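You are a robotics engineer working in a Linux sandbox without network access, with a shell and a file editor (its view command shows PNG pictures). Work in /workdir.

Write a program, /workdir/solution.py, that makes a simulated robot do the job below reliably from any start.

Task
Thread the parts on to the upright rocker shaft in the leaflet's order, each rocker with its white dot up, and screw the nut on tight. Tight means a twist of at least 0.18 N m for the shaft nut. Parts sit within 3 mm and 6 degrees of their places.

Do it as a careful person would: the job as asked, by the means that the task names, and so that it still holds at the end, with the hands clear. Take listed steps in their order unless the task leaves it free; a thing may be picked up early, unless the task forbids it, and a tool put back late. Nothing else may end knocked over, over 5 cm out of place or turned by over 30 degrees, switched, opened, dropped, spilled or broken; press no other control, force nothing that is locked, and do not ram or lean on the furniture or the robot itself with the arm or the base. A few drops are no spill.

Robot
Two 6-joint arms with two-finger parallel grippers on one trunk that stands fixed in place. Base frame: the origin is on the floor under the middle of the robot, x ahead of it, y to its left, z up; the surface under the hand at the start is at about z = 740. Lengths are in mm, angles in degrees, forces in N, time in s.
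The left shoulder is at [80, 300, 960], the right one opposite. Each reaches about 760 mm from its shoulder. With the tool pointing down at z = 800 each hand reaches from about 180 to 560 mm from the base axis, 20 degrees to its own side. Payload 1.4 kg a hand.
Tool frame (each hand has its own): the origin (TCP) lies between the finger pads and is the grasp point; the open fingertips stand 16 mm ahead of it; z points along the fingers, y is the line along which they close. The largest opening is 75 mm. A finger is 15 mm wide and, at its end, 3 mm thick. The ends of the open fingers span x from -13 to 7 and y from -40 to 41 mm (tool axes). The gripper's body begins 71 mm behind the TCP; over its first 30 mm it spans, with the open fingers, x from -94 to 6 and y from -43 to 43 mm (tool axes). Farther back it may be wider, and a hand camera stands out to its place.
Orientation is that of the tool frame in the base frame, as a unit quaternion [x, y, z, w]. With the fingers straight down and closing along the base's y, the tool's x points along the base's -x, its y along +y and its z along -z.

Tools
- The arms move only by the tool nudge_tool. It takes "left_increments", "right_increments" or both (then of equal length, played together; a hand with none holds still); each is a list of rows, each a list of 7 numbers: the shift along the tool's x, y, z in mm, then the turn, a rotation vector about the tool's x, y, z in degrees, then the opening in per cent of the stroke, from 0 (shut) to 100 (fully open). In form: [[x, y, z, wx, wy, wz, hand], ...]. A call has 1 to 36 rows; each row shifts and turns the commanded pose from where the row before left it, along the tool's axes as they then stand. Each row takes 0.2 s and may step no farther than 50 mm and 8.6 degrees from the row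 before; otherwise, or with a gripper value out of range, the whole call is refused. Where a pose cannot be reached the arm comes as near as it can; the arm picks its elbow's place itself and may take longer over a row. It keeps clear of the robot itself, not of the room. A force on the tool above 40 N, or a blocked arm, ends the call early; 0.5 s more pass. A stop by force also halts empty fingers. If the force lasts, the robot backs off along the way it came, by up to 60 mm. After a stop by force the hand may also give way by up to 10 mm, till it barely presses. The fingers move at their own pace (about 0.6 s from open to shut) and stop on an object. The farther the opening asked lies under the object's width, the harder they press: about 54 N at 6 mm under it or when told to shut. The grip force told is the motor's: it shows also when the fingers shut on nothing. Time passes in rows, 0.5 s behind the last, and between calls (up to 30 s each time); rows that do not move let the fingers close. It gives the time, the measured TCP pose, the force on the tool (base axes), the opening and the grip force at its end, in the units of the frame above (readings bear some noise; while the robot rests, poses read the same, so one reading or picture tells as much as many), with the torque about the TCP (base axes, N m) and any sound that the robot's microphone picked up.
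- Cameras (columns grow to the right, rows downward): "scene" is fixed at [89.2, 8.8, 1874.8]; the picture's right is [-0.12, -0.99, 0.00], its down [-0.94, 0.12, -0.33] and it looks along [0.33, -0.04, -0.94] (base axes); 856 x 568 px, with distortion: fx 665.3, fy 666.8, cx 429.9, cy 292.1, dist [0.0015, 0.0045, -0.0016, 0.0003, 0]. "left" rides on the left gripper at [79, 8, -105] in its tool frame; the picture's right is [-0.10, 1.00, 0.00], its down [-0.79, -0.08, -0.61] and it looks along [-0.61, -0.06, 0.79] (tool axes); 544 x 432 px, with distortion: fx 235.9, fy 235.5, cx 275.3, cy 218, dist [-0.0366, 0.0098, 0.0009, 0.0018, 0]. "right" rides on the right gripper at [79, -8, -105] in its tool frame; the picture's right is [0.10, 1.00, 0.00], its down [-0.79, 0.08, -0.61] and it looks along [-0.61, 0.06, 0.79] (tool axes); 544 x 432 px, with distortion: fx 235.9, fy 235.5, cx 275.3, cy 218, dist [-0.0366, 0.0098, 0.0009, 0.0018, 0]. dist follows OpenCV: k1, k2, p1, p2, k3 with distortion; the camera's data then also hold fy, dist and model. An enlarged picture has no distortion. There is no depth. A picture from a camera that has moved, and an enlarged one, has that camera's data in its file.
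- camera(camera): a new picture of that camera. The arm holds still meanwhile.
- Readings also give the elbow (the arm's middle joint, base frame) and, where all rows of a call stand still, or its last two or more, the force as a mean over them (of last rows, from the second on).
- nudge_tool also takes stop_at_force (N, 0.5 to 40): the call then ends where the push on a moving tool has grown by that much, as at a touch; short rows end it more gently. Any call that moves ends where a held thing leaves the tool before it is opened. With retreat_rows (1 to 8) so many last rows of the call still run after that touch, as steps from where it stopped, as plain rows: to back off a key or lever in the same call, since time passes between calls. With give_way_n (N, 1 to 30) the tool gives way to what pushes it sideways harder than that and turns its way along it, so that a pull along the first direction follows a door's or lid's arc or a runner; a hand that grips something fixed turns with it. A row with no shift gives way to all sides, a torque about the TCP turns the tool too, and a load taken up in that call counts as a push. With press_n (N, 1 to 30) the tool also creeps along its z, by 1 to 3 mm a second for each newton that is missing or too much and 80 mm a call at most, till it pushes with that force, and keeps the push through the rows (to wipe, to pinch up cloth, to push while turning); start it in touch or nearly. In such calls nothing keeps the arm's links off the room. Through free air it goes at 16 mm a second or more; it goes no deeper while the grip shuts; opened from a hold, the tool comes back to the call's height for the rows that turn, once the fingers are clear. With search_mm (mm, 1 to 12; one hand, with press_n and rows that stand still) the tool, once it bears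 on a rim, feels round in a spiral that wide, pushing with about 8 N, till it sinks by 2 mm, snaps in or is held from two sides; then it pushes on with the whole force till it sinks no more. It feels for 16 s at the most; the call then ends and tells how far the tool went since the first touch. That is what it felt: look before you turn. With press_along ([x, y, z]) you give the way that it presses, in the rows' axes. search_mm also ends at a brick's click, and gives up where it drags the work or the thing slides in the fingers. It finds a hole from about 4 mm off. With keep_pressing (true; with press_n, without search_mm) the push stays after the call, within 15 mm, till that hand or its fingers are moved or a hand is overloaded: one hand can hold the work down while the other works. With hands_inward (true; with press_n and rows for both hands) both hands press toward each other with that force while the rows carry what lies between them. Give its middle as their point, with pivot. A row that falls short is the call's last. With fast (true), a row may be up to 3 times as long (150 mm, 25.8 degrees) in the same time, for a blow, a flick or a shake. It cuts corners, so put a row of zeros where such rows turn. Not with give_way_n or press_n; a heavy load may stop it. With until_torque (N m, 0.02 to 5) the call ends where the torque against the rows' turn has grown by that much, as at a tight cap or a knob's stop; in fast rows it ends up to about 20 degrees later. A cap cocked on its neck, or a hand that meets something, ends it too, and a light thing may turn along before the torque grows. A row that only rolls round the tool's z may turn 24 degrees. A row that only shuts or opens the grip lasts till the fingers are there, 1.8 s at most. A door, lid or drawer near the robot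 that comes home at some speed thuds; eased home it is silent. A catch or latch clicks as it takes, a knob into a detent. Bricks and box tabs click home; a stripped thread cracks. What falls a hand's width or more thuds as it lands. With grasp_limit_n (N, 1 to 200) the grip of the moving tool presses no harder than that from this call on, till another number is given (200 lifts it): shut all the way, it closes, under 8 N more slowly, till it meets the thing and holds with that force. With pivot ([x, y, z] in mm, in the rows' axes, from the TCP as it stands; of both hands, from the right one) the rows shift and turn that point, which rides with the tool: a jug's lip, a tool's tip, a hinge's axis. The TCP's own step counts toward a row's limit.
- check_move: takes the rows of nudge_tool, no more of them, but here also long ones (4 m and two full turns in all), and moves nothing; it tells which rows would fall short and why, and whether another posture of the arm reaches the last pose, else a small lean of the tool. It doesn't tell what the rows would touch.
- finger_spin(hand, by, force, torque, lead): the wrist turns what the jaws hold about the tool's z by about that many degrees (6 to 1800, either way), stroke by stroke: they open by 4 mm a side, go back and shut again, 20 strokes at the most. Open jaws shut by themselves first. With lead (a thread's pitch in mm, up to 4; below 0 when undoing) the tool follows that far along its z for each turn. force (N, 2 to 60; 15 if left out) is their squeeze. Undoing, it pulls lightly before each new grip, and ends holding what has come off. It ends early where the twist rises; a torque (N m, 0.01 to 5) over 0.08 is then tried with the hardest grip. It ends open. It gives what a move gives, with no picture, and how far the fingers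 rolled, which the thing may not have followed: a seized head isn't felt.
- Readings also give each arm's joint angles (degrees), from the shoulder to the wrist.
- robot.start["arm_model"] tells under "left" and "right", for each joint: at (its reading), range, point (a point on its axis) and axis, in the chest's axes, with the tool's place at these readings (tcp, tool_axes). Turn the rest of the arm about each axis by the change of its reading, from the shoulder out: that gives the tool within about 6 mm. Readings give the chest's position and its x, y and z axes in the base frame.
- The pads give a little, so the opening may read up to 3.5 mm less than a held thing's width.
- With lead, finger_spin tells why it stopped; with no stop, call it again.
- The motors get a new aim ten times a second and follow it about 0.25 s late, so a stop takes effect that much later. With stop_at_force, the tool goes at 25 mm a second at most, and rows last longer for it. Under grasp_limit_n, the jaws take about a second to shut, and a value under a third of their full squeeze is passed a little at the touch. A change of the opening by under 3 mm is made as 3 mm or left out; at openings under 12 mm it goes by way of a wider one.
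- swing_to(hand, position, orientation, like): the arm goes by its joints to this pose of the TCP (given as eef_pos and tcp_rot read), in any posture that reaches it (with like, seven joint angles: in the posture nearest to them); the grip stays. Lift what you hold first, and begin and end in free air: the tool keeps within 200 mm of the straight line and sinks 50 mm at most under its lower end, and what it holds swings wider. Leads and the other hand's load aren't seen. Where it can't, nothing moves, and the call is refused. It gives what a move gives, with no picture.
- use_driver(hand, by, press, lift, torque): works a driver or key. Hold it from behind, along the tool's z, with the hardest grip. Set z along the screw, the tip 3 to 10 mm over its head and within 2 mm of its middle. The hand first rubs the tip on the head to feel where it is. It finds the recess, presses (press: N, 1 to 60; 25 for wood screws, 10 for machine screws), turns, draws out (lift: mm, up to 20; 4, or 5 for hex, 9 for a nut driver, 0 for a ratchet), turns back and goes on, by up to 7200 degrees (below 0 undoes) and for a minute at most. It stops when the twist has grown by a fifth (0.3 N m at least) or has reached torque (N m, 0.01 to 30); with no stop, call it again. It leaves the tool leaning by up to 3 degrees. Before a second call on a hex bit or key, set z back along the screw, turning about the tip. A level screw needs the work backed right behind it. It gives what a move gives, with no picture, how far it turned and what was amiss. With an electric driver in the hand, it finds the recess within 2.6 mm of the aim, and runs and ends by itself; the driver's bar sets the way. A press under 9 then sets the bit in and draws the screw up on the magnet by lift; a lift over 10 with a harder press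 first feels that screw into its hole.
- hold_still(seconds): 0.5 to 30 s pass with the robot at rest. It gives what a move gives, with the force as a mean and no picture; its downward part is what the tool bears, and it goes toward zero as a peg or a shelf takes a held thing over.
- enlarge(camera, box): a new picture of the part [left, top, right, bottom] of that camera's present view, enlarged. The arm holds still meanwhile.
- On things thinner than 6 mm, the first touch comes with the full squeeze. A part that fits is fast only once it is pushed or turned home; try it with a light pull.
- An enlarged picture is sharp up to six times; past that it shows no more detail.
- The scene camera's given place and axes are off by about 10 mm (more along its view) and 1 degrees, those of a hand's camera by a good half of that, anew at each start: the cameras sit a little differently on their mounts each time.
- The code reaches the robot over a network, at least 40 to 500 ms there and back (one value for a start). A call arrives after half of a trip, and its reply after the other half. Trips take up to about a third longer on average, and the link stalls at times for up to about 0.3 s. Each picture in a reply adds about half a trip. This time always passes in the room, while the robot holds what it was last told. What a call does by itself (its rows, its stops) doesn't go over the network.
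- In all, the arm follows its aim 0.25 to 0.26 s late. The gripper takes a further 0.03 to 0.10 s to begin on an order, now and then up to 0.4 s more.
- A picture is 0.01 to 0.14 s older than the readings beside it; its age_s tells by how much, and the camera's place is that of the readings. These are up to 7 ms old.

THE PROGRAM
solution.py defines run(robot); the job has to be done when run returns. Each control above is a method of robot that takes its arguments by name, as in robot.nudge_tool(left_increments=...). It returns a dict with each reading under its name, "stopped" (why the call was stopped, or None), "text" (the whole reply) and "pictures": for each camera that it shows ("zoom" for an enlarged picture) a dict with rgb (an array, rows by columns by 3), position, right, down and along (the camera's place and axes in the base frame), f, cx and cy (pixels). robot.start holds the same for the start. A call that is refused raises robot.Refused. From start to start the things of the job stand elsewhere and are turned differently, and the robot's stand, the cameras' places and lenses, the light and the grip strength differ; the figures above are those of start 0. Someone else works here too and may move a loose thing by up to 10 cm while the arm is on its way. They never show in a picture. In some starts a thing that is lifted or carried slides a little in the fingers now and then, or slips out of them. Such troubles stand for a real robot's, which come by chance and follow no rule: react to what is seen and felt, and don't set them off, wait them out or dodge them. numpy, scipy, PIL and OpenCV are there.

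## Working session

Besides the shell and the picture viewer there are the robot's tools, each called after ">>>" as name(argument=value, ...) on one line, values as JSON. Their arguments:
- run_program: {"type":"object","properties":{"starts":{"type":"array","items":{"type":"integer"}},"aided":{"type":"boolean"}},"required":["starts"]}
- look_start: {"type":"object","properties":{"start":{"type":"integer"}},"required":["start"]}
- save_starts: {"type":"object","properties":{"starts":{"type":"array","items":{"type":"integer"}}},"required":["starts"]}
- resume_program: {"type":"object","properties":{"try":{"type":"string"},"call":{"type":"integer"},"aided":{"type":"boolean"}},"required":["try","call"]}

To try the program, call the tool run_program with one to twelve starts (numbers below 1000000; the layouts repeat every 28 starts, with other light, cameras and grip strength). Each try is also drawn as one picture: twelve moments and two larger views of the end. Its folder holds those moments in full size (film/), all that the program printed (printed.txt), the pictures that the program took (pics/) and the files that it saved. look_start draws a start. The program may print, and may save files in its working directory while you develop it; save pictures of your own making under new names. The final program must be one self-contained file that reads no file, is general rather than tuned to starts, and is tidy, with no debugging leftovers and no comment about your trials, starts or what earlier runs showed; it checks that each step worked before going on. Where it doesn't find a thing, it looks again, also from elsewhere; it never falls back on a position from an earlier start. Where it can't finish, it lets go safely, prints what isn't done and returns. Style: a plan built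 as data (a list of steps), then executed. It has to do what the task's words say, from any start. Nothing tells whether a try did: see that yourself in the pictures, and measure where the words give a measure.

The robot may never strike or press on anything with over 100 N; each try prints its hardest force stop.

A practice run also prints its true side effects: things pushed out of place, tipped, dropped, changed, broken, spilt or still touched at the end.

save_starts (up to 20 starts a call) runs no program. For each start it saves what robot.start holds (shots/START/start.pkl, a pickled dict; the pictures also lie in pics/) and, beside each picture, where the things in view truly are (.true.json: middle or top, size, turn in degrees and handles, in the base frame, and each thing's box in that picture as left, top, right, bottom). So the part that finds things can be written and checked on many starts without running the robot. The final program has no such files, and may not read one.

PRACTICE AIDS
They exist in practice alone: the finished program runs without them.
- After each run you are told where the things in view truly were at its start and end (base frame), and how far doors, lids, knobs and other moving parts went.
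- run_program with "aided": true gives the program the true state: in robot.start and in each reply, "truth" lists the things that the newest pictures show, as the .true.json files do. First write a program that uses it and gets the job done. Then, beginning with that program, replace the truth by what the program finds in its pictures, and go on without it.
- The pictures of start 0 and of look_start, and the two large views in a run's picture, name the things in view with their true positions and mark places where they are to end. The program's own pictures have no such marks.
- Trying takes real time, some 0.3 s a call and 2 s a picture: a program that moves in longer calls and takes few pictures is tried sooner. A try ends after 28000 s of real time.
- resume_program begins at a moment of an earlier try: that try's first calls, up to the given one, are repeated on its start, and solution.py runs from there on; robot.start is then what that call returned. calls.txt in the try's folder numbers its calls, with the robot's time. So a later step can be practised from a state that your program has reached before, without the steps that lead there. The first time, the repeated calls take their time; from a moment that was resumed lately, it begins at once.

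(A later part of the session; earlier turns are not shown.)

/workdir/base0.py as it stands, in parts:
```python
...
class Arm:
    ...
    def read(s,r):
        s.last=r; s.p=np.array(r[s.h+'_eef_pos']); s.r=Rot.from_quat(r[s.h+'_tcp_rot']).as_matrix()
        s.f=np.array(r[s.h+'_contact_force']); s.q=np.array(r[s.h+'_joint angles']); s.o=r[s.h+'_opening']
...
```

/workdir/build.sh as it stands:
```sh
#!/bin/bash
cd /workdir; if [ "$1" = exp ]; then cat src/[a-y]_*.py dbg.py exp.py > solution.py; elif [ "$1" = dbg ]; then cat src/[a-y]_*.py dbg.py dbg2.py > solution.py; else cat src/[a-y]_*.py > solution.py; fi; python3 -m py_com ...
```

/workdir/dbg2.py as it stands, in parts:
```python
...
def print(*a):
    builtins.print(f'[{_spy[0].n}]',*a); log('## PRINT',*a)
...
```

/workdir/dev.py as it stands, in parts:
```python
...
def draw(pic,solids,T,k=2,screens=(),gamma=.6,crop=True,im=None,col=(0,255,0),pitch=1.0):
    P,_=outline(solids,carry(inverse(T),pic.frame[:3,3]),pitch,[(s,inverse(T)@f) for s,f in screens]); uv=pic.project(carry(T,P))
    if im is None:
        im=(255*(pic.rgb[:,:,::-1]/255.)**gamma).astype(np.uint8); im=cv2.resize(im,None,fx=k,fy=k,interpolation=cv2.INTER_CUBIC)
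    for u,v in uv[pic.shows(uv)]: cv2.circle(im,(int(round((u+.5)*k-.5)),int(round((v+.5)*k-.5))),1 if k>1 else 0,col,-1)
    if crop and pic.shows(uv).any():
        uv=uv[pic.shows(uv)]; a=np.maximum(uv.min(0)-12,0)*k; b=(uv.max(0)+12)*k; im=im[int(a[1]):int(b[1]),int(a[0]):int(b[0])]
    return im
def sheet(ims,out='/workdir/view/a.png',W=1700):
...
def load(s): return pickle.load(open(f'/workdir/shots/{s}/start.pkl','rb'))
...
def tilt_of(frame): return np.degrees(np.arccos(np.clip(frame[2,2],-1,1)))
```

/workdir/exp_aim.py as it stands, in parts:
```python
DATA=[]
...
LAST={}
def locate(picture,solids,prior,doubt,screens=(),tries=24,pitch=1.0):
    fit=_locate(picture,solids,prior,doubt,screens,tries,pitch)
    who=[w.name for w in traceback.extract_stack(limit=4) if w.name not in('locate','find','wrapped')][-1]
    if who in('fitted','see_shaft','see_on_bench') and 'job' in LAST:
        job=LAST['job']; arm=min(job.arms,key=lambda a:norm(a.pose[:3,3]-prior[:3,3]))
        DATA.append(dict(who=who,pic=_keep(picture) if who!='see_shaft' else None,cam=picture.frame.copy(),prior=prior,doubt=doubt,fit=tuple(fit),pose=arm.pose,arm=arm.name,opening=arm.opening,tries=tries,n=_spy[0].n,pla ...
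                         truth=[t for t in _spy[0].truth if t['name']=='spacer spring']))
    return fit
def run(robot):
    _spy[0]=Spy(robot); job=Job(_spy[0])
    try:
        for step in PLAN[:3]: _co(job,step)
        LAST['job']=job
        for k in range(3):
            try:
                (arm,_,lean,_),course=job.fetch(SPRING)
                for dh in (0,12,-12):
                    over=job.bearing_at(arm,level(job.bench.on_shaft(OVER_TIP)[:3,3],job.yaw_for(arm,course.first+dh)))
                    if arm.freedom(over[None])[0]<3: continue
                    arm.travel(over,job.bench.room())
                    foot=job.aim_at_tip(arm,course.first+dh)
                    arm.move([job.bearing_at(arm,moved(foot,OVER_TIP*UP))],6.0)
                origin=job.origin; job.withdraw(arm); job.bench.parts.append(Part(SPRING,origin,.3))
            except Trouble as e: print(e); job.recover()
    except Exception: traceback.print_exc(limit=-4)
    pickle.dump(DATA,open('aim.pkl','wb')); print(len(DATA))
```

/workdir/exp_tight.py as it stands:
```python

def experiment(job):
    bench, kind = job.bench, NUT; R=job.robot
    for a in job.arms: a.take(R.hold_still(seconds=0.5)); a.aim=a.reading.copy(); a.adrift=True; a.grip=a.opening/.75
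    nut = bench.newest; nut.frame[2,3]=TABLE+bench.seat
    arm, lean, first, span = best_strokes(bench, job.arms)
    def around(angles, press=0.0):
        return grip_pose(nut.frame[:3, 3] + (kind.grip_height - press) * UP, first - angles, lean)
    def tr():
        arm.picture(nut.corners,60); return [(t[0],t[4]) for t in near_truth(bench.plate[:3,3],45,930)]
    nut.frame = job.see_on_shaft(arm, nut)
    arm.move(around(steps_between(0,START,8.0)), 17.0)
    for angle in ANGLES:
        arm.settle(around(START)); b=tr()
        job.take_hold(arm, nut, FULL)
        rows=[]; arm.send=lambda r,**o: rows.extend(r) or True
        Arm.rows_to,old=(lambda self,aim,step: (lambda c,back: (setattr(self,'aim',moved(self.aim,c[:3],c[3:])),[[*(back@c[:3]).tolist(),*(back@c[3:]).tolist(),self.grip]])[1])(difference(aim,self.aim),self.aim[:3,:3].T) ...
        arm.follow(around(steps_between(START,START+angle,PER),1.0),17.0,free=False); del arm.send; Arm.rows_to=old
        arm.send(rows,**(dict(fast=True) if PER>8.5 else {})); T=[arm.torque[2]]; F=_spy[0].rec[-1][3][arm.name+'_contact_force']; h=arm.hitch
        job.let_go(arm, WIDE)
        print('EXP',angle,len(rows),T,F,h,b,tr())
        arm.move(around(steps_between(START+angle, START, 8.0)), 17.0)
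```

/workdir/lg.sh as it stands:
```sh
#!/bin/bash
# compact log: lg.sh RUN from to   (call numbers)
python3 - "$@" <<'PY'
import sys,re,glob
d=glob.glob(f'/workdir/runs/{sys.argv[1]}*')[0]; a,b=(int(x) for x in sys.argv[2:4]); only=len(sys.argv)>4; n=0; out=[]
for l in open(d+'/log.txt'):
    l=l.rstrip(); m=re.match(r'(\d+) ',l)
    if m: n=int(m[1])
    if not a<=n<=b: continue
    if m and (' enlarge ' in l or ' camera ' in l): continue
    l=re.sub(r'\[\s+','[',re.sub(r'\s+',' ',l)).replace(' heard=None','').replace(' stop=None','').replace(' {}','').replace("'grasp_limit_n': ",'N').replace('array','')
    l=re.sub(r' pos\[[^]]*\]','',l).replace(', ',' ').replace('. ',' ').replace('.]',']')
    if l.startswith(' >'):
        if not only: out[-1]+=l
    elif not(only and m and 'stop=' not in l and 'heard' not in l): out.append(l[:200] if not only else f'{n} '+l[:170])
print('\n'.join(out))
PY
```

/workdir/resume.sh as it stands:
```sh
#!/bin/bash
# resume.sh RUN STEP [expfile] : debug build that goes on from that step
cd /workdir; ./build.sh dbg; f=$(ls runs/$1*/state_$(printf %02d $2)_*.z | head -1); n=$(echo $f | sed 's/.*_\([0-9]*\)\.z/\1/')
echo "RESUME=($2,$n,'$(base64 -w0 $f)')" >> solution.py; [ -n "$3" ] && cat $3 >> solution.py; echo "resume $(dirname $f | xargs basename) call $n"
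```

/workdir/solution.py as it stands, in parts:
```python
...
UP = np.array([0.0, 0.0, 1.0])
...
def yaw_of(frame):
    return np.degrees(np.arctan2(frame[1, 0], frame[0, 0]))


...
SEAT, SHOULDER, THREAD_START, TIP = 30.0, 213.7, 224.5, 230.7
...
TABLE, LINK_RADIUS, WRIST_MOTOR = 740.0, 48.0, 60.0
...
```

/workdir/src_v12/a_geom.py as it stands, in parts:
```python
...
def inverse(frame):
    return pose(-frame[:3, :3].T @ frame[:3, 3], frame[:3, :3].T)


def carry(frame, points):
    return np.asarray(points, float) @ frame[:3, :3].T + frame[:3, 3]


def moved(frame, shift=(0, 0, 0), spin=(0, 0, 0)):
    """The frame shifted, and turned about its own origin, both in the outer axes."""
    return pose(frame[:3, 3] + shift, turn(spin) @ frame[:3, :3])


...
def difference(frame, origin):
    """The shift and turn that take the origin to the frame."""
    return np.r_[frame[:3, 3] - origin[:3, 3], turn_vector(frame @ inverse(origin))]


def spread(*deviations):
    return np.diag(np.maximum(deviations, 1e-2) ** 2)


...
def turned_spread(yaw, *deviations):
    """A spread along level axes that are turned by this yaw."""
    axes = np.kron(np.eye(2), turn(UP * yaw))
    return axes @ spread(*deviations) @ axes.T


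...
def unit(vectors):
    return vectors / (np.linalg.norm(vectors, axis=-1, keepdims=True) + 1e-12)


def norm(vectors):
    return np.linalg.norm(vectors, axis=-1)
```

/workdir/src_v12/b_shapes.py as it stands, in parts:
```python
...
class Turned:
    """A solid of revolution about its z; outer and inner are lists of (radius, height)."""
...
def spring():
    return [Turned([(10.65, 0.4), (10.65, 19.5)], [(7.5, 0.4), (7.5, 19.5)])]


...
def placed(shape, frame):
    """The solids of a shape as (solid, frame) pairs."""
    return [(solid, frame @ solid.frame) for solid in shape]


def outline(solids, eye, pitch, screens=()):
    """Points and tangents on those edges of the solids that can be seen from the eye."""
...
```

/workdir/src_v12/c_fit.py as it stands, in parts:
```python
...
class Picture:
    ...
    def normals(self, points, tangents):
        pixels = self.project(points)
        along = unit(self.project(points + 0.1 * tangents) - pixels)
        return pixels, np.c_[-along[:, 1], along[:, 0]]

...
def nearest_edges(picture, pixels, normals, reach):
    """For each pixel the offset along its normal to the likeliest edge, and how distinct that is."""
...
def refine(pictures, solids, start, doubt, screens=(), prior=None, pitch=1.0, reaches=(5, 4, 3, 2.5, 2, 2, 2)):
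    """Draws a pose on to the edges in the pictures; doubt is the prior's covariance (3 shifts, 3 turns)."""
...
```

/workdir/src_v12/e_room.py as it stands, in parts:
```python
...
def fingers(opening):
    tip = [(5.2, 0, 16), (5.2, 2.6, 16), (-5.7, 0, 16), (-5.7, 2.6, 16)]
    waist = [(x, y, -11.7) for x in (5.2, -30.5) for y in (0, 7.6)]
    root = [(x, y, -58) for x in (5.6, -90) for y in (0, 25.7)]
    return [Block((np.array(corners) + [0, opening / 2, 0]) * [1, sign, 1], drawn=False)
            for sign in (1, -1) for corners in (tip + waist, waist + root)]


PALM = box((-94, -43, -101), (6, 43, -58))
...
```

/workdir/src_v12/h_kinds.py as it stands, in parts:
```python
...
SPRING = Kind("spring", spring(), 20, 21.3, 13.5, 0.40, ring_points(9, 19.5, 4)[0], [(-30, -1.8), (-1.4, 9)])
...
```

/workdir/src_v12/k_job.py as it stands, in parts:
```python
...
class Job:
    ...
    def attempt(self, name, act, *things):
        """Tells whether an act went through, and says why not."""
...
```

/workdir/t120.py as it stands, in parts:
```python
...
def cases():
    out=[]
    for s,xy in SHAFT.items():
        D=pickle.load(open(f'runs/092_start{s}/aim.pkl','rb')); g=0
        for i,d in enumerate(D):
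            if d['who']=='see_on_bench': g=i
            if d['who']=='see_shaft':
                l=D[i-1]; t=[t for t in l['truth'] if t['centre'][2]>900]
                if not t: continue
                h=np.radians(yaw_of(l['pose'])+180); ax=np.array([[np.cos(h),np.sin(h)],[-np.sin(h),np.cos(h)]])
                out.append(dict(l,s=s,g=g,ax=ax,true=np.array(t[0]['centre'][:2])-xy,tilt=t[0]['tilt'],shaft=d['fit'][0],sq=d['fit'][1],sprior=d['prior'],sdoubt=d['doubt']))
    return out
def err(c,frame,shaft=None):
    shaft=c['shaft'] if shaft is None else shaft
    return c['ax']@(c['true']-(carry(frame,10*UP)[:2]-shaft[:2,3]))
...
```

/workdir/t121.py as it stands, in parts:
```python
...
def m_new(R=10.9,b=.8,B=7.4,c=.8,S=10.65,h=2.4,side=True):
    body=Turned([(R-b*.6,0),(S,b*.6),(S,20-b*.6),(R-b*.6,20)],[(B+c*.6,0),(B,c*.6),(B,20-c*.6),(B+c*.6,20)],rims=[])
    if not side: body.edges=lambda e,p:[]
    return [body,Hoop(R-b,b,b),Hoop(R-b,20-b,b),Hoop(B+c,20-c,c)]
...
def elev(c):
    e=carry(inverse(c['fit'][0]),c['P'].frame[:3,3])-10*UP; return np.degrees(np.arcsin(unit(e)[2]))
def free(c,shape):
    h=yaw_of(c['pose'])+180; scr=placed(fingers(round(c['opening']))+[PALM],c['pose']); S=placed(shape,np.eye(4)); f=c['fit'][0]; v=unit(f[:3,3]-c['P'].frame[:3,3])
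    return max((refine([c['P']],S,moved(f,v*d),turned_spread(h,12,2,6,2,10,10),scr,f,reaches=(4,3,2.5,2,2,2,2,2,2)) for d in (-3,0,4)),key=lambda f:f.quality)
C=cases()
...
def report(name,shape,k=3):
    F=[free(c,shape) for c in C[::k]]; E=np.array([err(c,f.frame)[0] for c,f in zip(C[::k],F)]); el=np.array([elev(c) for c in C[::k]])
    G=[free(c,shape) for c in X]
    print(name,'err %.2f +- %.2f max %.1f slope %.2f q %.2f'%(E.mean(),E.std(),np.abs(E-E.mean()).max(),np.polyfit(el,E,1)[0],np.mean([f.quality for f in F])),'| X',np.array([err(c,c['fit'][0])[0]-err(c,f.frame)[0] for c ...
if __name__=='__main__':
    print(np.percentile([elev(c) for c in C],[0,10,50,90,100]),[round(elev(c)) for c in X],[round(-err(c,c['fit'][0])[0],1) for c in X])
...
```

View /workdir/view/a.png

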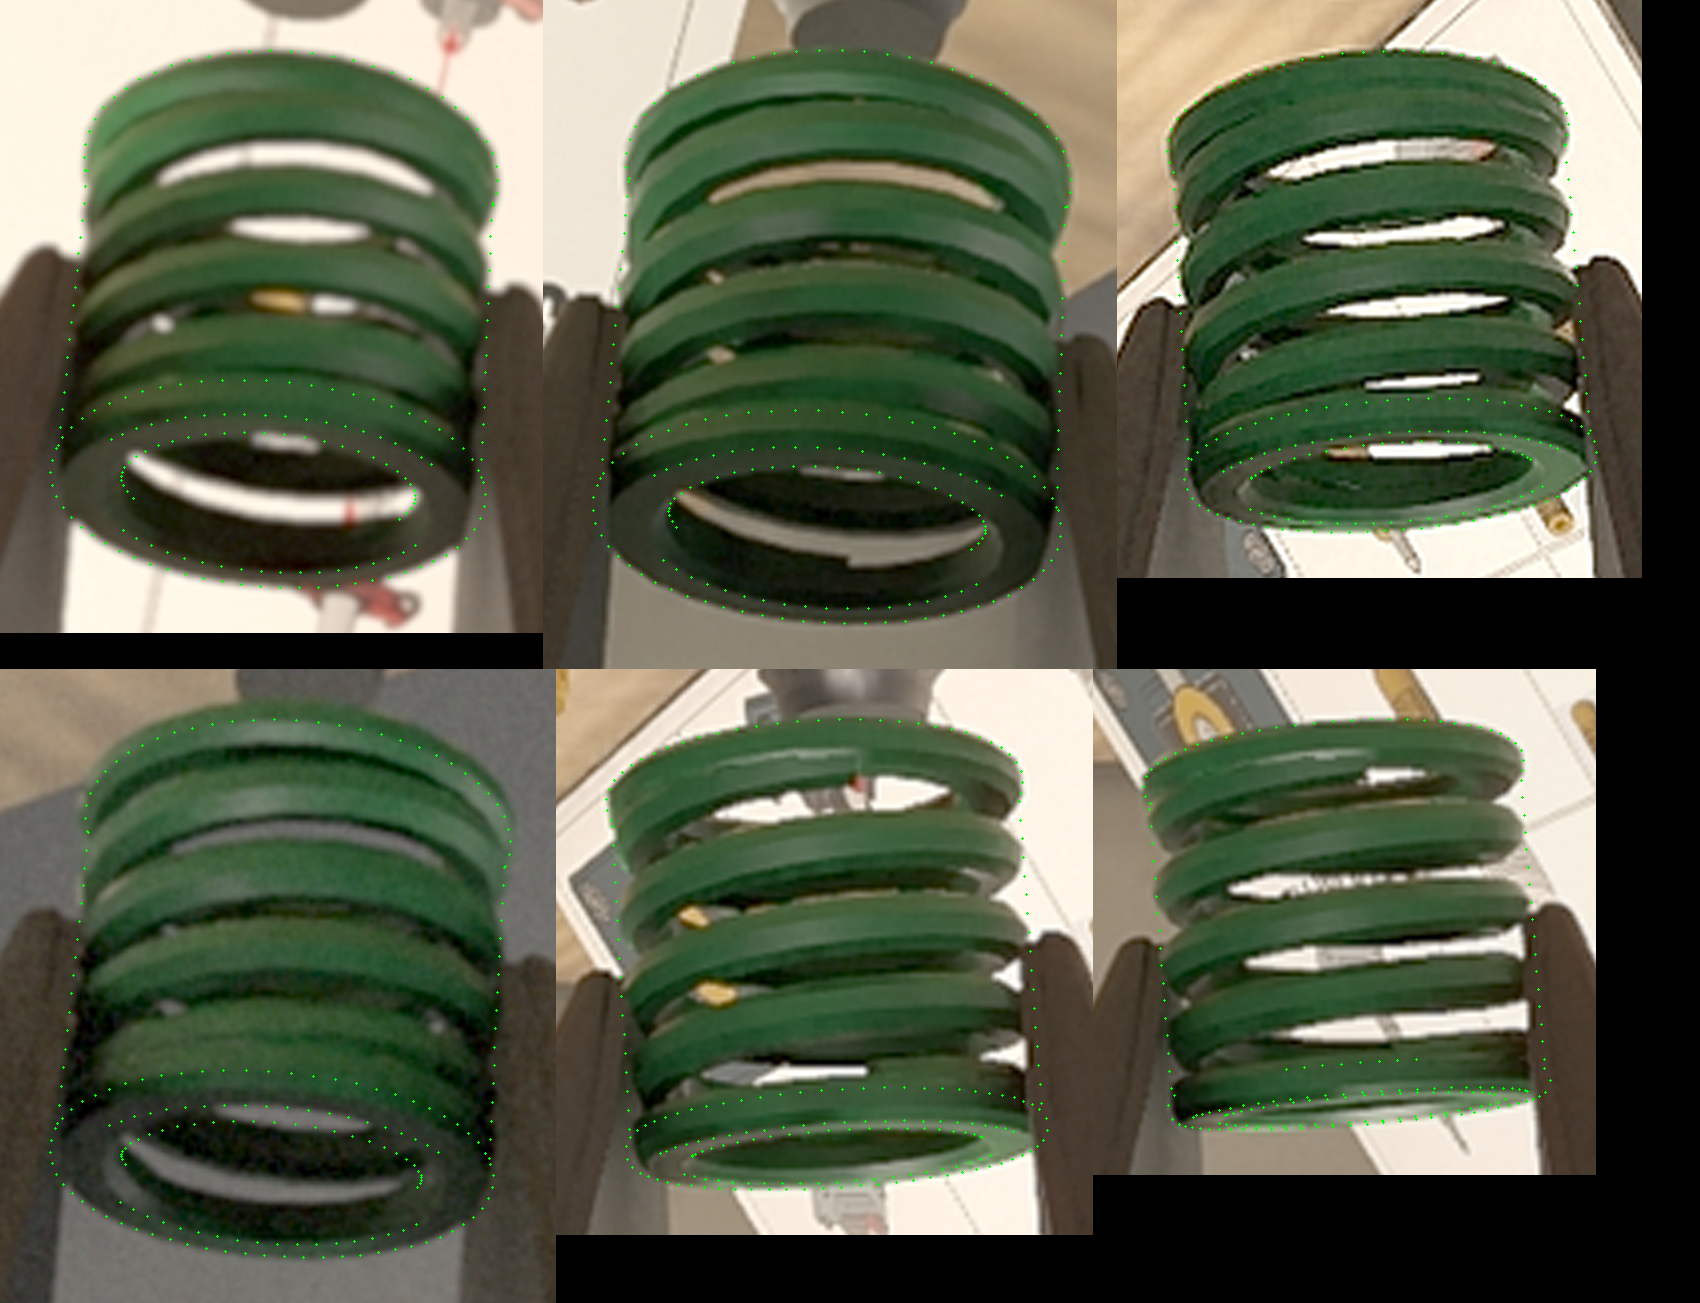

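```bash
cd /workdir && cat > t122.py <<'E'
from t121 import *
def m_old(R=10.65,z0=.4,z1=19.5,B=7.5,z2=19.5): return [Turned([(R,z0),(R,z1)],[(B,z0),(B,z2)])]
def m_hoop(R=10.55,b=.8,B=7.5,c=.8,S=10.45): return m_new(R,b,B,c,S)
low=sorted(C,key=elev)[:16]; D=C[::7]+low
def at_truth(c,S):
    f=c['fit'][0]; v=unit(f[:3,3]-c['P'].frame[:3,3]); f=moved(f,v*err(c,f)[0]/(c['ax'][0]@v[:2]))
    dbt=spread(2,2,2,2,6,6); dbt[:3,:3]=4*(np.eye(3)-np.outer(v,v))+.01*np.outer(v,v); dbt[3:,3:]=np.eye(3)*25
    scr=placed(fingers(round(c['opening']))+[PALM],c['pose']); T=refine([c['P']],S,f,dbt,scr,reaches=(3,2.5,2,2)).frame
    P,Dd=outline(S,carry(inverse(T),c['P'].frame[:3,3]),.7,[(s,inverse(T)@g) for s,g in scr]); uv,n=c['P'].normals(carry(T,P),Dd@T[:3,:3].T); off,d=nearest_edges(c['P'],uv,n,3)
    return (np.minimum(2*d,1)*np.exp(-off**2/2/.8**2)).mean()
def tune(m,P):
    f=lambda P: np.mean([at_truth(c,placed(m(**P),np.eye(4))) for c in D]); best=f(P)
    for st in (.2,.1,.05):
        for k in P:
            for sg in (1,-1):
                ok=False
                while True:
                    Q=dict(P); Q[k]=round(P[k]+sg*st,2); v=f(Q)
                    if v>best+3e-4 and Q[k]>0: best,P,ok=v,Q,True
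                    else: break
                if ok: break
    print(round(best,3),P); report('tuned',m(**P),1); return P
if __name__=='__main__':
    report('old',spring(),1)
    tune(m_old,dict(R=10.65,z0=.4,z1=19.5,B=7.5,z2=19.5)); tune(m_hoop,dict(R=10.55,b=.8,B=7.5,c=.8,S=10.45))
E
time python3 t122.py
```

```text
old err -0.69 +- 1.17 max 5.1 slope -0.06 q 0.72 | X [ 1.7  2.2  2.   1.8  0.1 -0.2 -0.1 -0.3] q 0.75
0.582 {'R': 10.55, 'z0': 0.4, 'z1': 19.5, 'B': 7.1, 'z2': 19.5}
tuned err -0.14 +- 1.09 max 4.5 slope -0.03 q 0.75 | X [-0.6  1.6  1.9  1.3  0.  -0.4 -0.3 -0.5] q 0.75
0.582 {'R': 10.35, 'b': 0.6, 'B': 7.1, 'c': 0.85, 'S': 10.55}
tuned err -0.38 +- 1.24 max 6.2 slope 0.10 q 0.78 | X [ 1.6  2.1 -0.5  3.7  2.3  1.9 -2.6  1.9] q 0.83
real	0m46.222s
user	0m45.699s
sys	0m0.704s
```

```bash
cd /workdir && python3 - <<'E'
s=open('exp_aim.py').read(); s=s[:s.index('def run(robot)')]
s+='''
def experiment(job):
    LAST['job']=job
    job.attempt('thread',job.thread,SPRING)
    pickle.dump(DATA,open('aim.pkl','wb'))
'''
open('exp_aim2.py','w').write(s)
E
./resume.sh 091_start1051 19 exp_aim2.py
```

```text
resume 091_start1051 call 372
```

>>> resume_program(try="091_start1051", call=372, aided=true)

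```text
start 1051: the program ran to its end; ended at 954 s after 31 calls; force stops 0; side effects: none; picture: runs/093_start1051/film.png
truly, at the start (base frame, mm): inlet rocker middle [336.0, 3.0, 747.0], turned 55.0 degrees; shaft pedestal middle [634.0, -95.0, 749.0], turned 14.0 degrees; exhaust rocker middle [534.0, -205.0, 747.0], turned 103.0 degrees; spacer spring middle [596.0, 63.0, 750.0], turned 142.0 degrees; inlet rocker middle [352.0, 112.0, 747.0], turned -141.0 degrees; shaft pedestal middle [473.0, -13.0, 749.0], turned -144.0 degrees; exhaust rocker middle [353.0, -93.0, 747.0], turned 84.0 degrees; spacer spring middle [350.0, -309.0, 750.0], turned 75.0 degrees; inlet rocker middle [443.0, 119.0, 747.0], turned 67.0 degrees; shaft pedestal middle [531.0, 68.0, 749.0], turned 14.0 degrees; exhaust rocker middle [431.0, -335.0, 747.0], turned 29.0 degrees; end collar middle [598.0, -11.0, 744.0], turned 48.0 degrees; shaft nut middle [517.0, -333.0, 747.0], turned -73.0 degrees; new spacer middle [395.0, -480.0, 746.0], turned 90.0 degrees; new nozzle middle [485.0, -480.0, 767.0], turned 90.0 degrees; rusty spacer middle [585.0, -480.0, 746.0], turned 90.0 degrees
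truly, at the end (base frame, mm): inlet rocker middle [336.0, 3.0, 747.0], turned 55.0 degrees; shaft pedestal middle [634.0, -95.0, 749.0], turned 14.0 degrees; exhaust rocker middle [616.0, -230.0, 747.0], turned 97.0 degrees; spacer spring middle [455.0, -110.0, 892.0], turned 103.0 degrees; inlet rocker middle [455.0, -112.0, 777.0], turned -88.0 degrees; shaft pedestal middle [446.0, -110.0, 793.0], turned -90.0 degrees; exhaust rocker middle [456.0, -114.0, 809.0], turned -88.0 degrees; spacer spring middle [455.0, -110.0, 826.0], turned 42.0 degrees; inlet rocker middle [455.0, -113.0, 843.0], turned -88.0 degrees; shaft pedestal middle [446.0, -110.0, 859.0], turned -88.0 degrees; exhaust rocker middle [456.0, -115.0, 875.0], turned -88.0 degrees; end collar middle [598.0, -11.0, 744.0], turned 48.0 degrees; shaft nut middle [517.0, -333.0, 747.0], turned -73.0 degrees; new spacer middle [395.0, -480.0, 746.0], turned 90.0 degrees; right spares cupboard door middle [529.0, 538.0, 920.0], turned to 0.0 degrees (shut 0.0, open 105.0)
truly, parts that move: right spares cupboard door turns from 0 (shut) to 105 (open) degrees: 0 at the start, 0 to 0 on the way, 0 at the end
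[403] cpu 2
```

```bash
cd /workdir; cp solution_v12.py solution.py; ./lg.sh 093_start1051 372 403 | cut -c1-150; python3 - <<'E'
from t120 import *
D=pickle.load(open('runs/093_start1051/aim.pkl','rb'))
for i,d in enumerate(D):
    h=np.radians(yaw_of(d['pose'])+180); ax=np.array([[np.cos(h),np.sin(h)],[-np.sin(h),np.cos(h)]])
    t=max(d['truth'],key=lambda t:t['centre'][2]) if d['truth'] else None
    if d['who']=='see_shaft':
        l=D[i-1]; print(d['n'],'true rel',ax@(np.array(t['centre'][:2])-(455,-110)),'est rel',ax@(carry(l['fit'][0],10*UP)[:2]-d['fit'][0][:2,3]),'prior',ax@(carry(l['prior'],10*UP)[:2]-d['fit'][0][:2,3]),'z',t['centre'][2],carry(l['fit'][0],10*UP)[2]-d['fit'][0][2,3]+TIP+TABLE,'tilt',t['tilt'],round(tilt_of(l['fit'][0]),1))
E
```

```text
## choice take spring [589 68] -4 left (345 45 0) m16.8 (15.0 -60.9 -60.9 60.0 0.0) cpu0.1
376 t891.9 left rows1 g64 {N200} o48.6 gf0.1 F[0.3 1.4 -1.7] T[0.0 0.01 -0.04]
377 t900.2 left rows36 g64 o48.6 gf0.0 F[-6.9 3.7 1.4] T[0.04 0.09 0.05]
378 t901.4 left rows2 g64 o48.6 gf0.1 F[-0.4 1.3 0.8] T[0.03 0.03 0.06] > come_down miss [-3.9 2.6 -4.6 0.3 0.7 -0 ] free 20
380 t903.8 left rows6 g64 o48.6 gf0.0 F[-1.0 0.5 2.7] T[0.01 0.04 0.05] > come_down miss [-1.8 1 -1.2 0.2 0.2 0.1] free 57
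382 t905.5 left rows3 g64 o48.6 gf0.1 F[-1.0 -0.3 2.2] T[0.0 0.05 0.03] > come_down miss [-0.5 0.8 -0.4 0 -0.2 0 ] free 57
383 t906.7 left rows1 g0 {N200} o20.0 gf49.5 F[-1.2 -0.5 1.1] T[-0.02 0.03 0.02]
384 t909.1 left rows8 g0 o20.0 gf49.9 F[-0.6 -0.1 -2.3] T[0.01 -0.07 0.01] > pick miss [0.2 -1.1 1 -0.3 -0.2 0 ] free 55
385 t913.4 left rows17 g0 o20.0 gf50.1 F[-2.6 2.8 -1.2] T[-0.03 -0.05 -0.05] > mount miss [2.1 1.2 1.3 -0.2 0.3 0.4] free 22
387 t915.3 left rows3 g0 o20.0 gf50.2 F[4.1 -5.1 1.6] T[0.07 0.01 -0.02] > aim_at_tip miss [0.4 -1.2 2.8 -0.3 -0.3 0.2] free 31
389 t916.9 left rows2 g0 o20.0 gf49.9 F[2.9 -3.7 1.9] T[0.05 0.01 -0.01] > aim_at_tip miss [-0.2 -0.8 -0.5 -0.1 -0.2 -0.3] free 33
390 t919.1 left rows7 g0 o20.0 gf50.4 F[3.4 -3.6 1.1] T[0.1 0.06 0.03] > sink miss [0.2 -0.1 -3.4 0.3 0.2 0 ] free 33
391 t921.9 left rows10 g0 o20.0 gf50.2 F[-3.4 4.6 4.5] T[0.14 0.04 0.03] > sink miss [0.2 0.3 -13.5 0.6 0.8 0.3] free 36
392 t923.3 left rows3 g0 o20.0 gf50.1 F[0.5 0.9 7.8] T[0.19 0.05 0.0] > sink miss [1.1 2 -20.6 1.2 1.2 0.2] free 43
393 t928.0 left rows20 g0 o20.0 gf49.5 F[3.8 -3.5 1.0] T[0.0 -0.01 0.02] > jiggle miss [0.9 -0.7 1.6 -0.3 -0.3 -0.1] free 37
394 t929.2 left rows2 g0 o20.0 gf50.0 F[4.7 -3.9 2.3] T[0.07 0.1 0.06] > sink miss [1 -1.1 1.6 -0.2 -0.3 -0.2] free 41
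395 t932.0 left rows10 g0 o20.0 gf50.0 F[-1.0 0.6 2.4] T[-0.01 0.06 0.01] > sink miss [2.6 -0.1 -2.7 -0 -0.5 0.2] free 42
396 t933.4 left rows1 g0 {N6} o20.5 gf8.0 F[-1.3 1.3 1.5] T[0.04 0.05 0.05]
397 t935.8 left rows8 g0 o20.5 gf8.5 F[3.2 -2.9 1.2] T[0.16 0.02 0.02] > lean_back miss [1 -1.4 1.3 -0.4 -0.5 0.1] free 50
398 t937.3 left rows1 g0 {N15} o20.3 gf14.4 F[3.3 -3.1 -0.4] T[0.05 -0.09 0.03]
399 t940.2 left rows11 g0 o20.3 gf13.9 F[-1.3 0.5 1.2] T[0.04 0.06 -0.05] > sink miss [1.6 -0.3 0.3 -0.1 -0.3 -0 ] free 60
400 t941.4 left rows1 g47 o35.4 gf0.0 F[-1.2 0.9 1.4] T[0.03 0.05 0.04]
401 t944.4 left rows11 g47 o35.4 gf0.0 F[3.2 -3.0 -1.0] T[0.0 0.08 0.06] > leave_seat miss [-1.8 0.4 -1.9 0.5 0 -0.1] free 54
402 t952.5 left rows36 g47 o35.4 gf0.1 F[1.1 0.3 -0.7] T[0.09 0.04 -0.03]
403 t953.5 left rows1 g47 o35.4 gf0.1 F[-0.5 -0.1 -2.6] T[0.0 0.01 -0.05] > park miss [-1 -0.3 4.8 1 -0.1 0.4] free 19
## PRINT cpu 2
386 true rel [ 0.8  -2.71] est rel [-0.36 -2.12] prior [ 0.44 -2.11] z 1004.0 1004.6766126880998 tilt 1 1.6
388 true rel [-0.1  -2.23] est rel [-2.28 -2.09] prior [-1.56 -2.07] z 986.0 986.9682873507156 tilt 1 0.7
```

```bash
cd /workdir && sed -i "s#for s,xy in SHAFT.items():#for s,xy in [*SHAFT.items(),(-1051,(455,-110))]:#; s#f'runs/092_start{s}/aim.pkl'#f'runs/09{2+(s<0)}_start{abs(s)}/aim.pkl'#" t120.py && cat > t123.py <<'E'
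from t122 import *
Y=[c for c in C if c['s']<0]; L=[c for c in C if elev(c)<19 and c['s']>0]; H=[c for c in C if elev(c)>=19][::3]
def prod(c,shape,start=0,n=3):
    # production-like: the prior lies 'start' mm off the truth; n looks
    h=yaw_of(c['pose'])+180; scr=placed(fingers(round(c['opening']))+[PALM],c['pose']); S=placed(shape,np.eye(4)); f=c['fit'][0]; v=unit(f[:3,3]-c['P'].frame[:3,3])
    f=moved(f,v*(err(c,f)[0]-start)/(c['ax'][0]@v[:2]))
    for _ in range(n): f=refine([c['P']],S,f,turned_spread(h,2,.3,2,1,5,5),scr).frame
    return err(c,f)[0]
def rep(name,shape):
    o=name.ljust(34)
    for G in (L,H):
        F=[free(c,shape) for c in G]; E=np.array([err(c,f.frame)[0] for c,f in zip(G,F)]); o+=' | %.2f+-%.2f mx%.1f q%.2f'%(E.mean(),E.std(),np.abs(E).max(),np.mean([f.quality for f in F]))
    print(o,'| Y',np.array([err(c,free(c,shape).frame)[0] for c in Y]).round(1),np.array([prod(c,shape) for c in Y]).round(1),flush=True)
if __name__=='__main__':
    print([(c['s'],round(elev(c))) for c in L+Y])
    rep('old',spring())
    for a in [(10.55,.4,19.5,7.1,19.5),(10.5,.3,19.7,7.1,19.5),(10.5,.2,19.8,7.1,19.5),(10.5,.1,19.9,7.2,19.7),(10.4,.2,19.8,7.1,19.5),(10.4,0,20,7.2,19.7)]: rep(str(a),m_old(*a))
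    for a in [(10.35,.6,7.1,.85,10.55),(10.5,.6,7.1,.85,10.5),(10.5,.9,7.1,.85,10.5),(10.6,1.1,7.1,.85,10.5)]: rep('h'+str(a),m_hoop(*a))
    ims=[]
    for c in Y+L[:1]:
        f=c['fit'][0]; v=unit(f[:3,3]-c['P'].frame[:3,3]); f=moved(f,v*err(c,f)[0]/(c['ax'][0]@v[:2])); ims.append(draw(c['P'],placed(m_old(10.55,.4,19.5,7.1),np.eye(4)),f,4))
    sheet(ims)
E
time python3 t123.py
```

```text
[(509, 8), (509, 8), (509, 6), (509, 5), (509, 6), (509, 5), (509, 6), (509, 5), (509, 6), (509, 4), (509, 4), (509, 4), (509, 13), (509, 13), (509, 13), (509, 13), (505, 16), (505, 16), (505, 18), (505, 15), (505, 15), (505, 17), (505, 17), (505, 18), (505, 18), (505, 19), (505, 19), (-1051, 12), (-1051, 11)]
old                                | -0.06+-2.07 mx4.5 q0.77 | -0.91+-0.84 mx4.0 q0.71 | Y [-0.4  3.9] [2.6 2.1]
(10.55, 0.4, 19.5, 7.1, 19.5)      | 0.04+-1.80 mx4.3 q0.77 | -0.31+-0.92 mx3.7 q0.74 | Y [0.2 0.6] [2. 2.]
(10.5, 0.3, 19.7, 7.1, 19.5)       | -0.52+-1.94 mx5.8 q0.79 | -0.66+-1.15 mx4.7 q0.73 | Y [1.1 1.6] [1.  1.3]
(10.5, 0.2, 19.8, 7.1, 19.5)       | -1.03+-1.82 mx5.3 q0.79 | -1.12+-1.18 mx5.5 q0.78 | Y [0.2 0.7] [0.1 0.5]
(10.5, 0.1, 19.9, 7.2, 19.7)       | -1.79+-1.94 mx6.6 q0.81 | -1.91+-1.06 mx6.3 q0.73 | Y [-1.  -0.6] [-1.  -0.6]
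(10.4, 0.2, 19.8, 7.1, 19.5)       | -0.81+-2.01 mx6.0 q0.80 | -0.57+-1.05 mx5.1 q0.79 | Y [0.6 1. ] [0.5 0.8]
(10.4, 0, 20, 7.2, 19.7)           | -2.08+-1.90 mx8.0 q0.80 | -1.99+-1.00 mx6.7 q0.77 | Y [-1.8 -0.1] [-0.5 -1.3]
h(10.35, 0.6, 7.1, 0.85, 10.55)    | -1.77+-1.97 mx6.5 q0.83 | -0.24+-0.88 mx4.4 q0.76 | Y [-0.2  0.3] [-0.2  0.1]
h(10.5, 0.6, 7.1, 0.85, 10.5)      | -1.81+-1.90 mx6.4 q0.81 | -0.80+-0.85 mx4.0 q0.72 | Y [-0.4 -0. ] [-0.4 -0.1]
h(10.5, 0.9, 7.1, 0.85, 10.5)      | -1.51+-2.03 mx6.4 q0.84 | -0.21+-0.81 mx3.8 q0.76 | Y [0.2 0.6] [0.1 0.5]
h(10.6, 1.1, 7.1, 0.85, 10.5)      | -1.53+-2.08 mx6.3 q0.85 | -0.12+-0.84 mx3.8 q0.76 | Y [0.3 0.7] [0.3 0.5]
real	0m26.863s
user	0m26.579s
sys	0m0.462s
```

View /workdir/view/a.png

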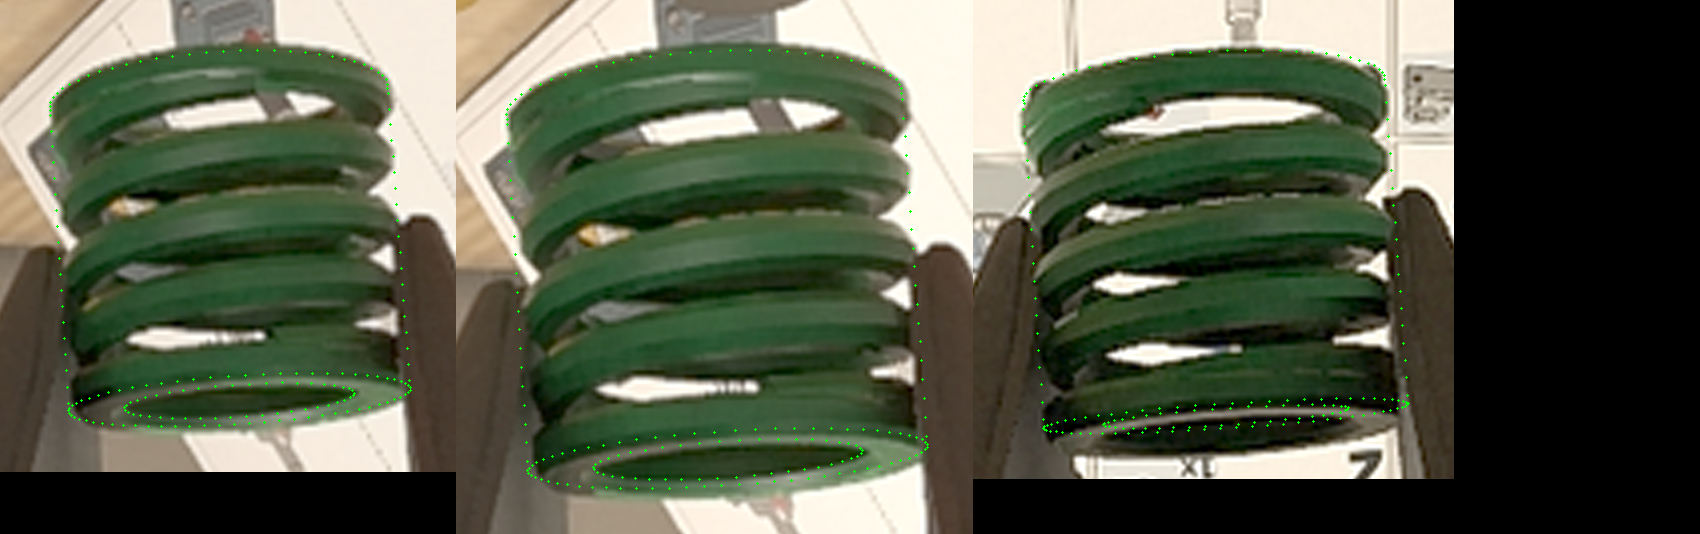

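```bash
cd /workdir && cat > t124.py <<'E'
from t122 import *
import itertools
RAW={s:pickle.load(open(f'runs/09{2+(s<0)}_start{abs(s)}/aim.pkl','rb')) for s in [*SHAFT,-1051]}
def chain(shape,tilt=5,show=False,looks=4):
    S=placed(shape,np.eye(4)); E=[];Q=[];PR=[];T=[]
    for (s,g),G in itertools.groupby(C,key=lambda c:(c['s'],c['g'])):
        G=list(G)[:looks]; b=RAW[s][g]; f=locate(pic(b['pic']),S,b['prior'],b['doubt'],(),24); Q.append(f.quality)
        shift=b['pose'][:3,:3].T@(carry(f.frame,13.5*UP)-carry(b['fit'][0],13.5*UP))
        held=inverse(G[0]['pose'])@G[0]['prior']; held[:3,3]+=shift; e=[]
        for c in G:
            ex=c['pose']@held; ex=moved(ex,-c['pose'][:3,1]*carry(held,13.5*UP)[1]); scr=placed(fingers(round(c['opening']))+[PALM],c['pose'])
            if not e: PR.append(err(c,ex)[0])
            fit=locate(c['P'],S,ex,turned_spread(yaw_of(c['pose'])+180,2,.3,2,1,tilt,5),scr,40); held=inverse(c['pose'])@fit.frame
            # error at the spring's lower end, true tilt taken as nil
            e.append((c['ax']@(c['true']-(fit.frame[:2,3]-c['shaft'][:2,3])))[0] if c['tilt']<3 else err(c,fit.frame)[0]); T.append(abs(tilt_of(fit.frame)-c['tilt']))
        E+=e
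        if show and (np.abs(e).max()>1.8 or abs(PR[-1])>3 or s<0): print('   ',s,'bq %.2f'%Q[-1],round(PR[-1],1),np.round(e,1),np.round(T[-len(e):]))
    E=np.array(E); print('err %.2f+-%.2f max %.1f n>2: %d | prior %.2f+-%.2f | tilt %.1f max %.1f | bench q %.2f min %.2f'%(E.mean(),E.std(),np.abs(E).max(),(np.abs(E)>2).sum(),np.mean(PR),np.std(PR),np.mean(T),max(T),np.mean(Q),min(Q)),flush=True)
if __name__=='__main__':
    for name,sh in [('old',spring()),('tuned',m_old(10.55,.4,19.5,7.1)),('t2',m_old(10.45,.25,19.75,7.1)),('hoop',m_hoop(10.5,.9,7.1,.85,10.5))]:
        print(name); chain(sh,show=True)
E
time python3 t124.py
```

```text
old
    521 bq 0.74 -0.7 [-2.1 -1.8 -1.7 -1.3] [4. 5. 5. 5.]
    521 bq 0.74 -0.5 [-2.1 -1.7 -1.3 -1.7] [5. 5. 5. 5.]
    521 bq 0.81 -0.7 [-2.  -1.9 -1.1 -0. ] [4. 5. 1. 1.]
    523 bq 0.64 -6.5 [-2.7 -1.3 -1.  -0.3] [0. 1. 1. 1.]
    509 bq 0.69 -3.8 [-2.9 -2.9 -2.3 -2.2] [4. 4. 2. 5.]
    601 bq 0.57 -4.5 [-2.  -0.9 -0.4 -0.2] [1. 1. 1. 1.]
    602 bq 0.66 -1.9 [-2.7 -3.4 -2.7 -2.9] [6. 4. 4. 3.]
    602 bq 0.71 -1.5 [-1.7 -2.4 -1.6 -2.7] [1. 1. 0. 2.]
    606 bq 0.76 -2.3 [-2.1 -2.2 -1.5 -1.6] [1. 0. 1. 0.]
    606 bq 0.59 -0.2 [-1.9 -2.  -2.  -1.6] [5. 5. 5. 5.]
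    -1051 bq 0.52 0.4 [1.4 2.3] [1. 0.]
err -0.82+-1.02 max 3.4 n>2: 17 | prior -1.17+-1.52 | tilt 1.8 max 6.5 | bench q 0.69 min 0.51
tuned
    523 bq 0.74 -6.1 [-2.  -0.5 -0.3  0.3] [0. 1. 1. 1.]
    509 bq 0.63 -3.5 [-2.7 -2.5 -2.2  0.1] [4. 4. 4. 1.]
    509 bq 0.55 -1.3 [-0.7 -0.3  1.4  2.4] [0. 2. 0. 0.]
    1017 bq 0.68 -3.2 [-2.9 -2.6 -1.8 -2.3] [1. 1. 1. 1.]
    1017 bq 0.65 -0.2 [-2.5 -3.1 -2.2 -2.4] [1. 1. 1. 1.]
    601 bq 0.61 -2.3 [-2.3 -1.1 -0.6 -1.1] [1. 0. 2. 1.]
    601 bq 0.67 -4.2 [-1.4 -0.2  0.2  0.3] [1. 1. 1. 1.]
    -1051 bq 0.51 0.2 [1.3 1.9] [1. 0.]
err -0.38+-1.01 max 3.1 n>2: 12 | prior -0.76+-1.65 | tilt 1.2 max 5.9 | bench q 0.69 min 0.51
t2
    523 bq 0.76 -6.6 [-3.2 -1.7 -1.5 -0.3] [1. 2. 2. 2.]
    1017 bq 0.64 -3.7 [-4.  -3.9 -0.5  0.2] [0. 0. 1. 1.]
    601 bq 0.66 -4.5 [-2.4 -1.5 -1.2 -1.1] [2. 0. 0. 0.]
    602 bq 0.69 -3.4 [-1.2 -0.5  0.5  0.5] [1. 1. 1. 1.]
    -1051 bq 0.62 -0.1 [0.5 0.9] [0. 1.]
err -0.07+-0.96 max 4.0 n>2: 4 | prior -0.98+-1.69 | tilt 1.2 max 6.6 | bench q 0.65 min 0.57
hoop
    523 bq 0.54 -5.5 [-3.5 -1.3 -0.7  0.1] [3. 1. 1. 1.]
    602 bq 0.58 -3.0 [-1.4 -0.9  0.2  0.2] [1. 1. 1. 1.]
    -1051 bq 0.72 0.4 [0.2 0.3] [1. 0.]
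err -0.31+-0.68 max 3.5 n>2: 1 | prior -0.60+-1.35 | tilt 0.9 max 3.2 | bench q 0.59 min 0.48
real	0m43.042s
user	0m42.284s
sys	0m0.952s
```

```bash
cd /workdir && grep -l "id1.pkl\|id2.pkl\|identify(" t1*.py | tail -5; grep -l find_on_shaft t*.py; for f in t110.py t111.py t112.py t113.py; do echo "== $f"; cat $f | cut -c1-260; done
```

```text
t101.py
t104.py
t109.py
t45.py
t97.py
== t110.py
from dev import *
job=state('088_start1040',4); b=job.bench
print(b.plate[:3,3],yaw_of(b.plate))
for p in b.parts:
    if b.away(p.frame)<80:
        print(p.kind.name,carry(inverse(b.plate),p.frame[:3,3]),yaw_of(p.frame))
        holds=holds_of(p.kind.sides,job.arms); print('pick',pick_eases(b,[p],holds).max())
        for leans in ([0],[10],[20],[30],[40],[50],[60]):
            hooks=holds_of((),job.arms,leans); e=bench_ease(hooks,p.frame,15,0,b.room_without(p)); h=hooks[e.argmax()]; print(leans,e.max().round(1),h.arm.name,wrap(h.slant+yaw_of(p.frame)).round())
        print([(round(c.merit,3),c.goal[-1].round()) for c in slides(b,p,holds)][:4])
== t111.py
from dev import *
import re
run='088_start1040'; job=state(run,4); b=job.bench; pf=pic_files(run)
for l in open(f'runs/{run}/log.txt'):
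    m=re.match(r"(\d+) enlarge",l)
    if m: last=int(m[1])
    if 'FALLEN6' in l: break
p=scene_pic(run,last,b); place=np.array([468,66,740.]); S=placed(shaft(),b.plate); ims=[]
for kind in (INLET,FALLEN_INLETS[0]):
    guesses=[level(place,y) for y in range(0,360,10)]
    for sc,rough in search(p,kind.solids,guesses,25,S,1.0,2.4,keep=4):
        turned=[moved(rough,spin=UP*a) for a in (-4,-2,0,2,4)]
        (_,start),=search(p,kind.solids,turned,2.5,S,4.0,1.56); f=refine([p],kind.solids,start,spread(20,20,0,0,0,20),S,pitch=1.2)
        print(KINDS.index(kind),round(sc,3),round(yaw_of(rough)),f.frame[:2,3],round(yaw_of(f.frame)),round(f.quality,2),kind.looks_right(p,f)); ims.append(draw(p,kind.solids,f.frame,1,S))
sheet(ims)
f=best_fit(p,INLET.solids,guesses,25,spread(20,20,0,0,0,20),S)
wood = tone_at(p, f.frame[:3, 3] * [1, 1, 0] + TABLE * UP + ring_points(48, 0, 5)[0])
print(tones(sample(p.rgb,p.project(carry(f.frame,INLET.paint))))-wood)
print(tones(sample(p.rgb,p.project(carry(f.frame,np.array([(14,4,12),(14,-4,12),(13,0,12),(24,0,12),(25,0,12),(24,2,12),(24,-2,12),(-26,0,13.5),(-26,3,13.5),(-26,-3,13.5),(0,10.8,14),(0,-10.8,14),(10.8,0,14),(-10.8,0,14)]))))) -wood)
== t112.py
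from dev import *
job=state('088_start1040',4); b=job.bench
p=[p for p in b.parts if b.away(p.frame)<80][0]
def best(p,n,leans,others):
    hooks=holds_of((),job.arms,leans); e=bench_ease(hooks,p.frame,15,0,b.room(b.finished[:n]+others)); h=hooks[e.argmax()]; return f'{e.max():.1f}{h.arm.name[0]}{wrap(h.slant+yaw_of(p.frame)):.0f}'
for n in (0,4,8,11): print(n,[best(p,n,[l],[]) for l in range(-20,61,10)])
for x,y in [(0,54),(-16,54),(-40,54),(40,54),(64,0),(-64,0),(0,-54),(30,-54),(0,75),(0,100)]:
    q=Part(INLET,b.plate@pose((x,y,0))); print(x,y,[best(q,10,[l],[]) for l in range(-20,61,10)])
== t113.py
from dev import *
import re,copy
from multiprocessing import Pool
OLD=np.array([(-14, 3, 12), (-14, -3, 12), (-18, 0, 12), (-17, 3, 12), (-17, -3, 12)],float)
def one(d):
    run=d.split('/')[1]; out=[]
    try: pf=pic_files(run); b=state(run,3).bench
    except Exception: return out
    last=None
    for l in open(d+'/log.txt'):
        m=re.match(r"(\d+) enlarge (.*scene)?",l)
        if m: last=int(m[1]) if m[2] else None
        m=re.match(r"## lump .*\('(blue|red)[a-z ]*(FALLEN\d*)?', array\(\[ *(-?\d+)\., +(-?\d+)\.\]\), (-?\d+)",l)
        if m and last in pf and (len(out)<6 or m[2]):
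            kind=[[INLET,FALLEN_INLETS[0]],[EXHAUST,FALLEN_EXHAUSTS[0]]][m[1]=='red'][bool(m[2])]; p=scene_pic(run,last,b)
            f=best_fit(p,kind.solids,[level([int(m[3]),int(m[4]),740.],int(m[5]))],5,spread(20,20,0,0,0,20),placed(shaft(),b.plate))
            o=copy.copy(kind); o.paint=OLD
            if f.quality>.45: out.append((run,KINDS.index(kind),bool(o.looks_right(p,f)),bool(kind.looks_right(p,f)),round(f.quality,2)))
    return out
from collections import Counter
ds={d.split('start')[1]+('' if d<'runs/06' and 0 else ''):d for d in sorted(glob.glob('runs/0[3-8]*')) if glob.glob(d+'/state_03*')}
with Pool(6) as pool: R=sum(pool.map(one,ds.values()),[])
print(len(ds),Counter(r[1:4] for r in R)); print([r for r in R if r[2]!=r[3]])
job=state('088_start1040',4); b=job.bench
p=[p for p in b.parts if b.away(p.frame)<80][0]; p.kind=INLET; p.frame=moved(p.frame,spin=180*UP); b.stack=b.finished[:8]
b.parts=[q for q in b.parts if q is p or q.kind in (NUT,COLLAR) or norm(q.frame[:2,3]-[540,45])<30]
C=sorted(handlings(b,job.arms,[p],[]),key=lambda c:-c.merit)[:3]; print([(c.how,round(c.merit,3),c.hold.arm.name,c.hold.lean) for c in C])
```

```bash
cd /workdir && cat > t125.py <<'E'
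from t124 import *
S=placed(m_hoop(10.5,.9,7.1,.85,10.5),np.eye(4)); ims=[]
for s in (523,601,602,1017):
    B=[d for d in RAW[s] if d['who']=='see_on_bench']
    for b in B[2:6] if s!=602 else B[:2]:
        p=pic(b['pic']); f=locate(p,S,b['prior'],b['doubt'],(),24); t=min(b['truth'],key=lambda t:norm(t['centre'][:2]-f.frame[:2,3]))
        im=draw(p,S,f.frame,2.4); cv2.putText(im,f'{s} {f.quality:.2f}',(2,14),0,.5,(0,255,255)); ims.append(im); print(s,round(f.quality,2),difference(f.frame,b['prior']).round(1),t['centre'])
sheet(ims)
E
python3 t125.py
```

```text
523 0.67 [-1.2 -1.6  2.1  0.1 -0.3  0.2] [445.0, -71.0, 750.0]
523 0.54 [ 0.2  1.3 -0.7 -0.1  0.2 -0. ] [445.0, -71.0, 750.0]
523 0.62 [-2.   4.2 -0.1 -0.  -0.   0. ] [445.0, -67.0, 750.0]
523 0.59 [-0.9 -0.6  0.   0.2 -0.1 -0. ] [445.0, -67.0, 750.0]
601 0.74 [ 1.5  1.6  0.3 -0.1 -0.1  0.2] [355.0, -11.0, 750.0]
601 0.55 [ 0.6 -0.5 -0.5  0.1  0.2 -0. ] [355.0, -11.0, 750.0]
601 0.7 [ 0.2 -0.9  0.8  0.2 -0.1  0. ] [356.0, -12.0, 750.0]
601 0.69 [ 0.5 -2.   0.8  0.2 -0.3  0.1] [356.0, -12.0, 750.0]
602 0.69 [-1.4  0.8  4.2 -0.6 -0.2 -0.2] [344.0, -184.0, 750.0]
602 0.58 [ 2.2  0.2 -0.8  0.3  0.2 -0. ] [344.0, -184.0, 750.0]
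1017 0.63 [-0.3  3.2  0.3  0.1 -0.  -0. ] [275.0, -120.0, 750.0]
1017 0.63 [-0.3 -0.   0.7  0.3 -0.1 -0. ] [275.0, -120.0, 750.0]
1017 0.68 [ 0.1  0.6  0.1 -0.   0.   0. ] [415.0, -231.0, 750.0]
1017 0.58 [-0.5  0.5  0.2 -0.1 -0.1 -0. ] [415.0, -231.0, 750.0]
```

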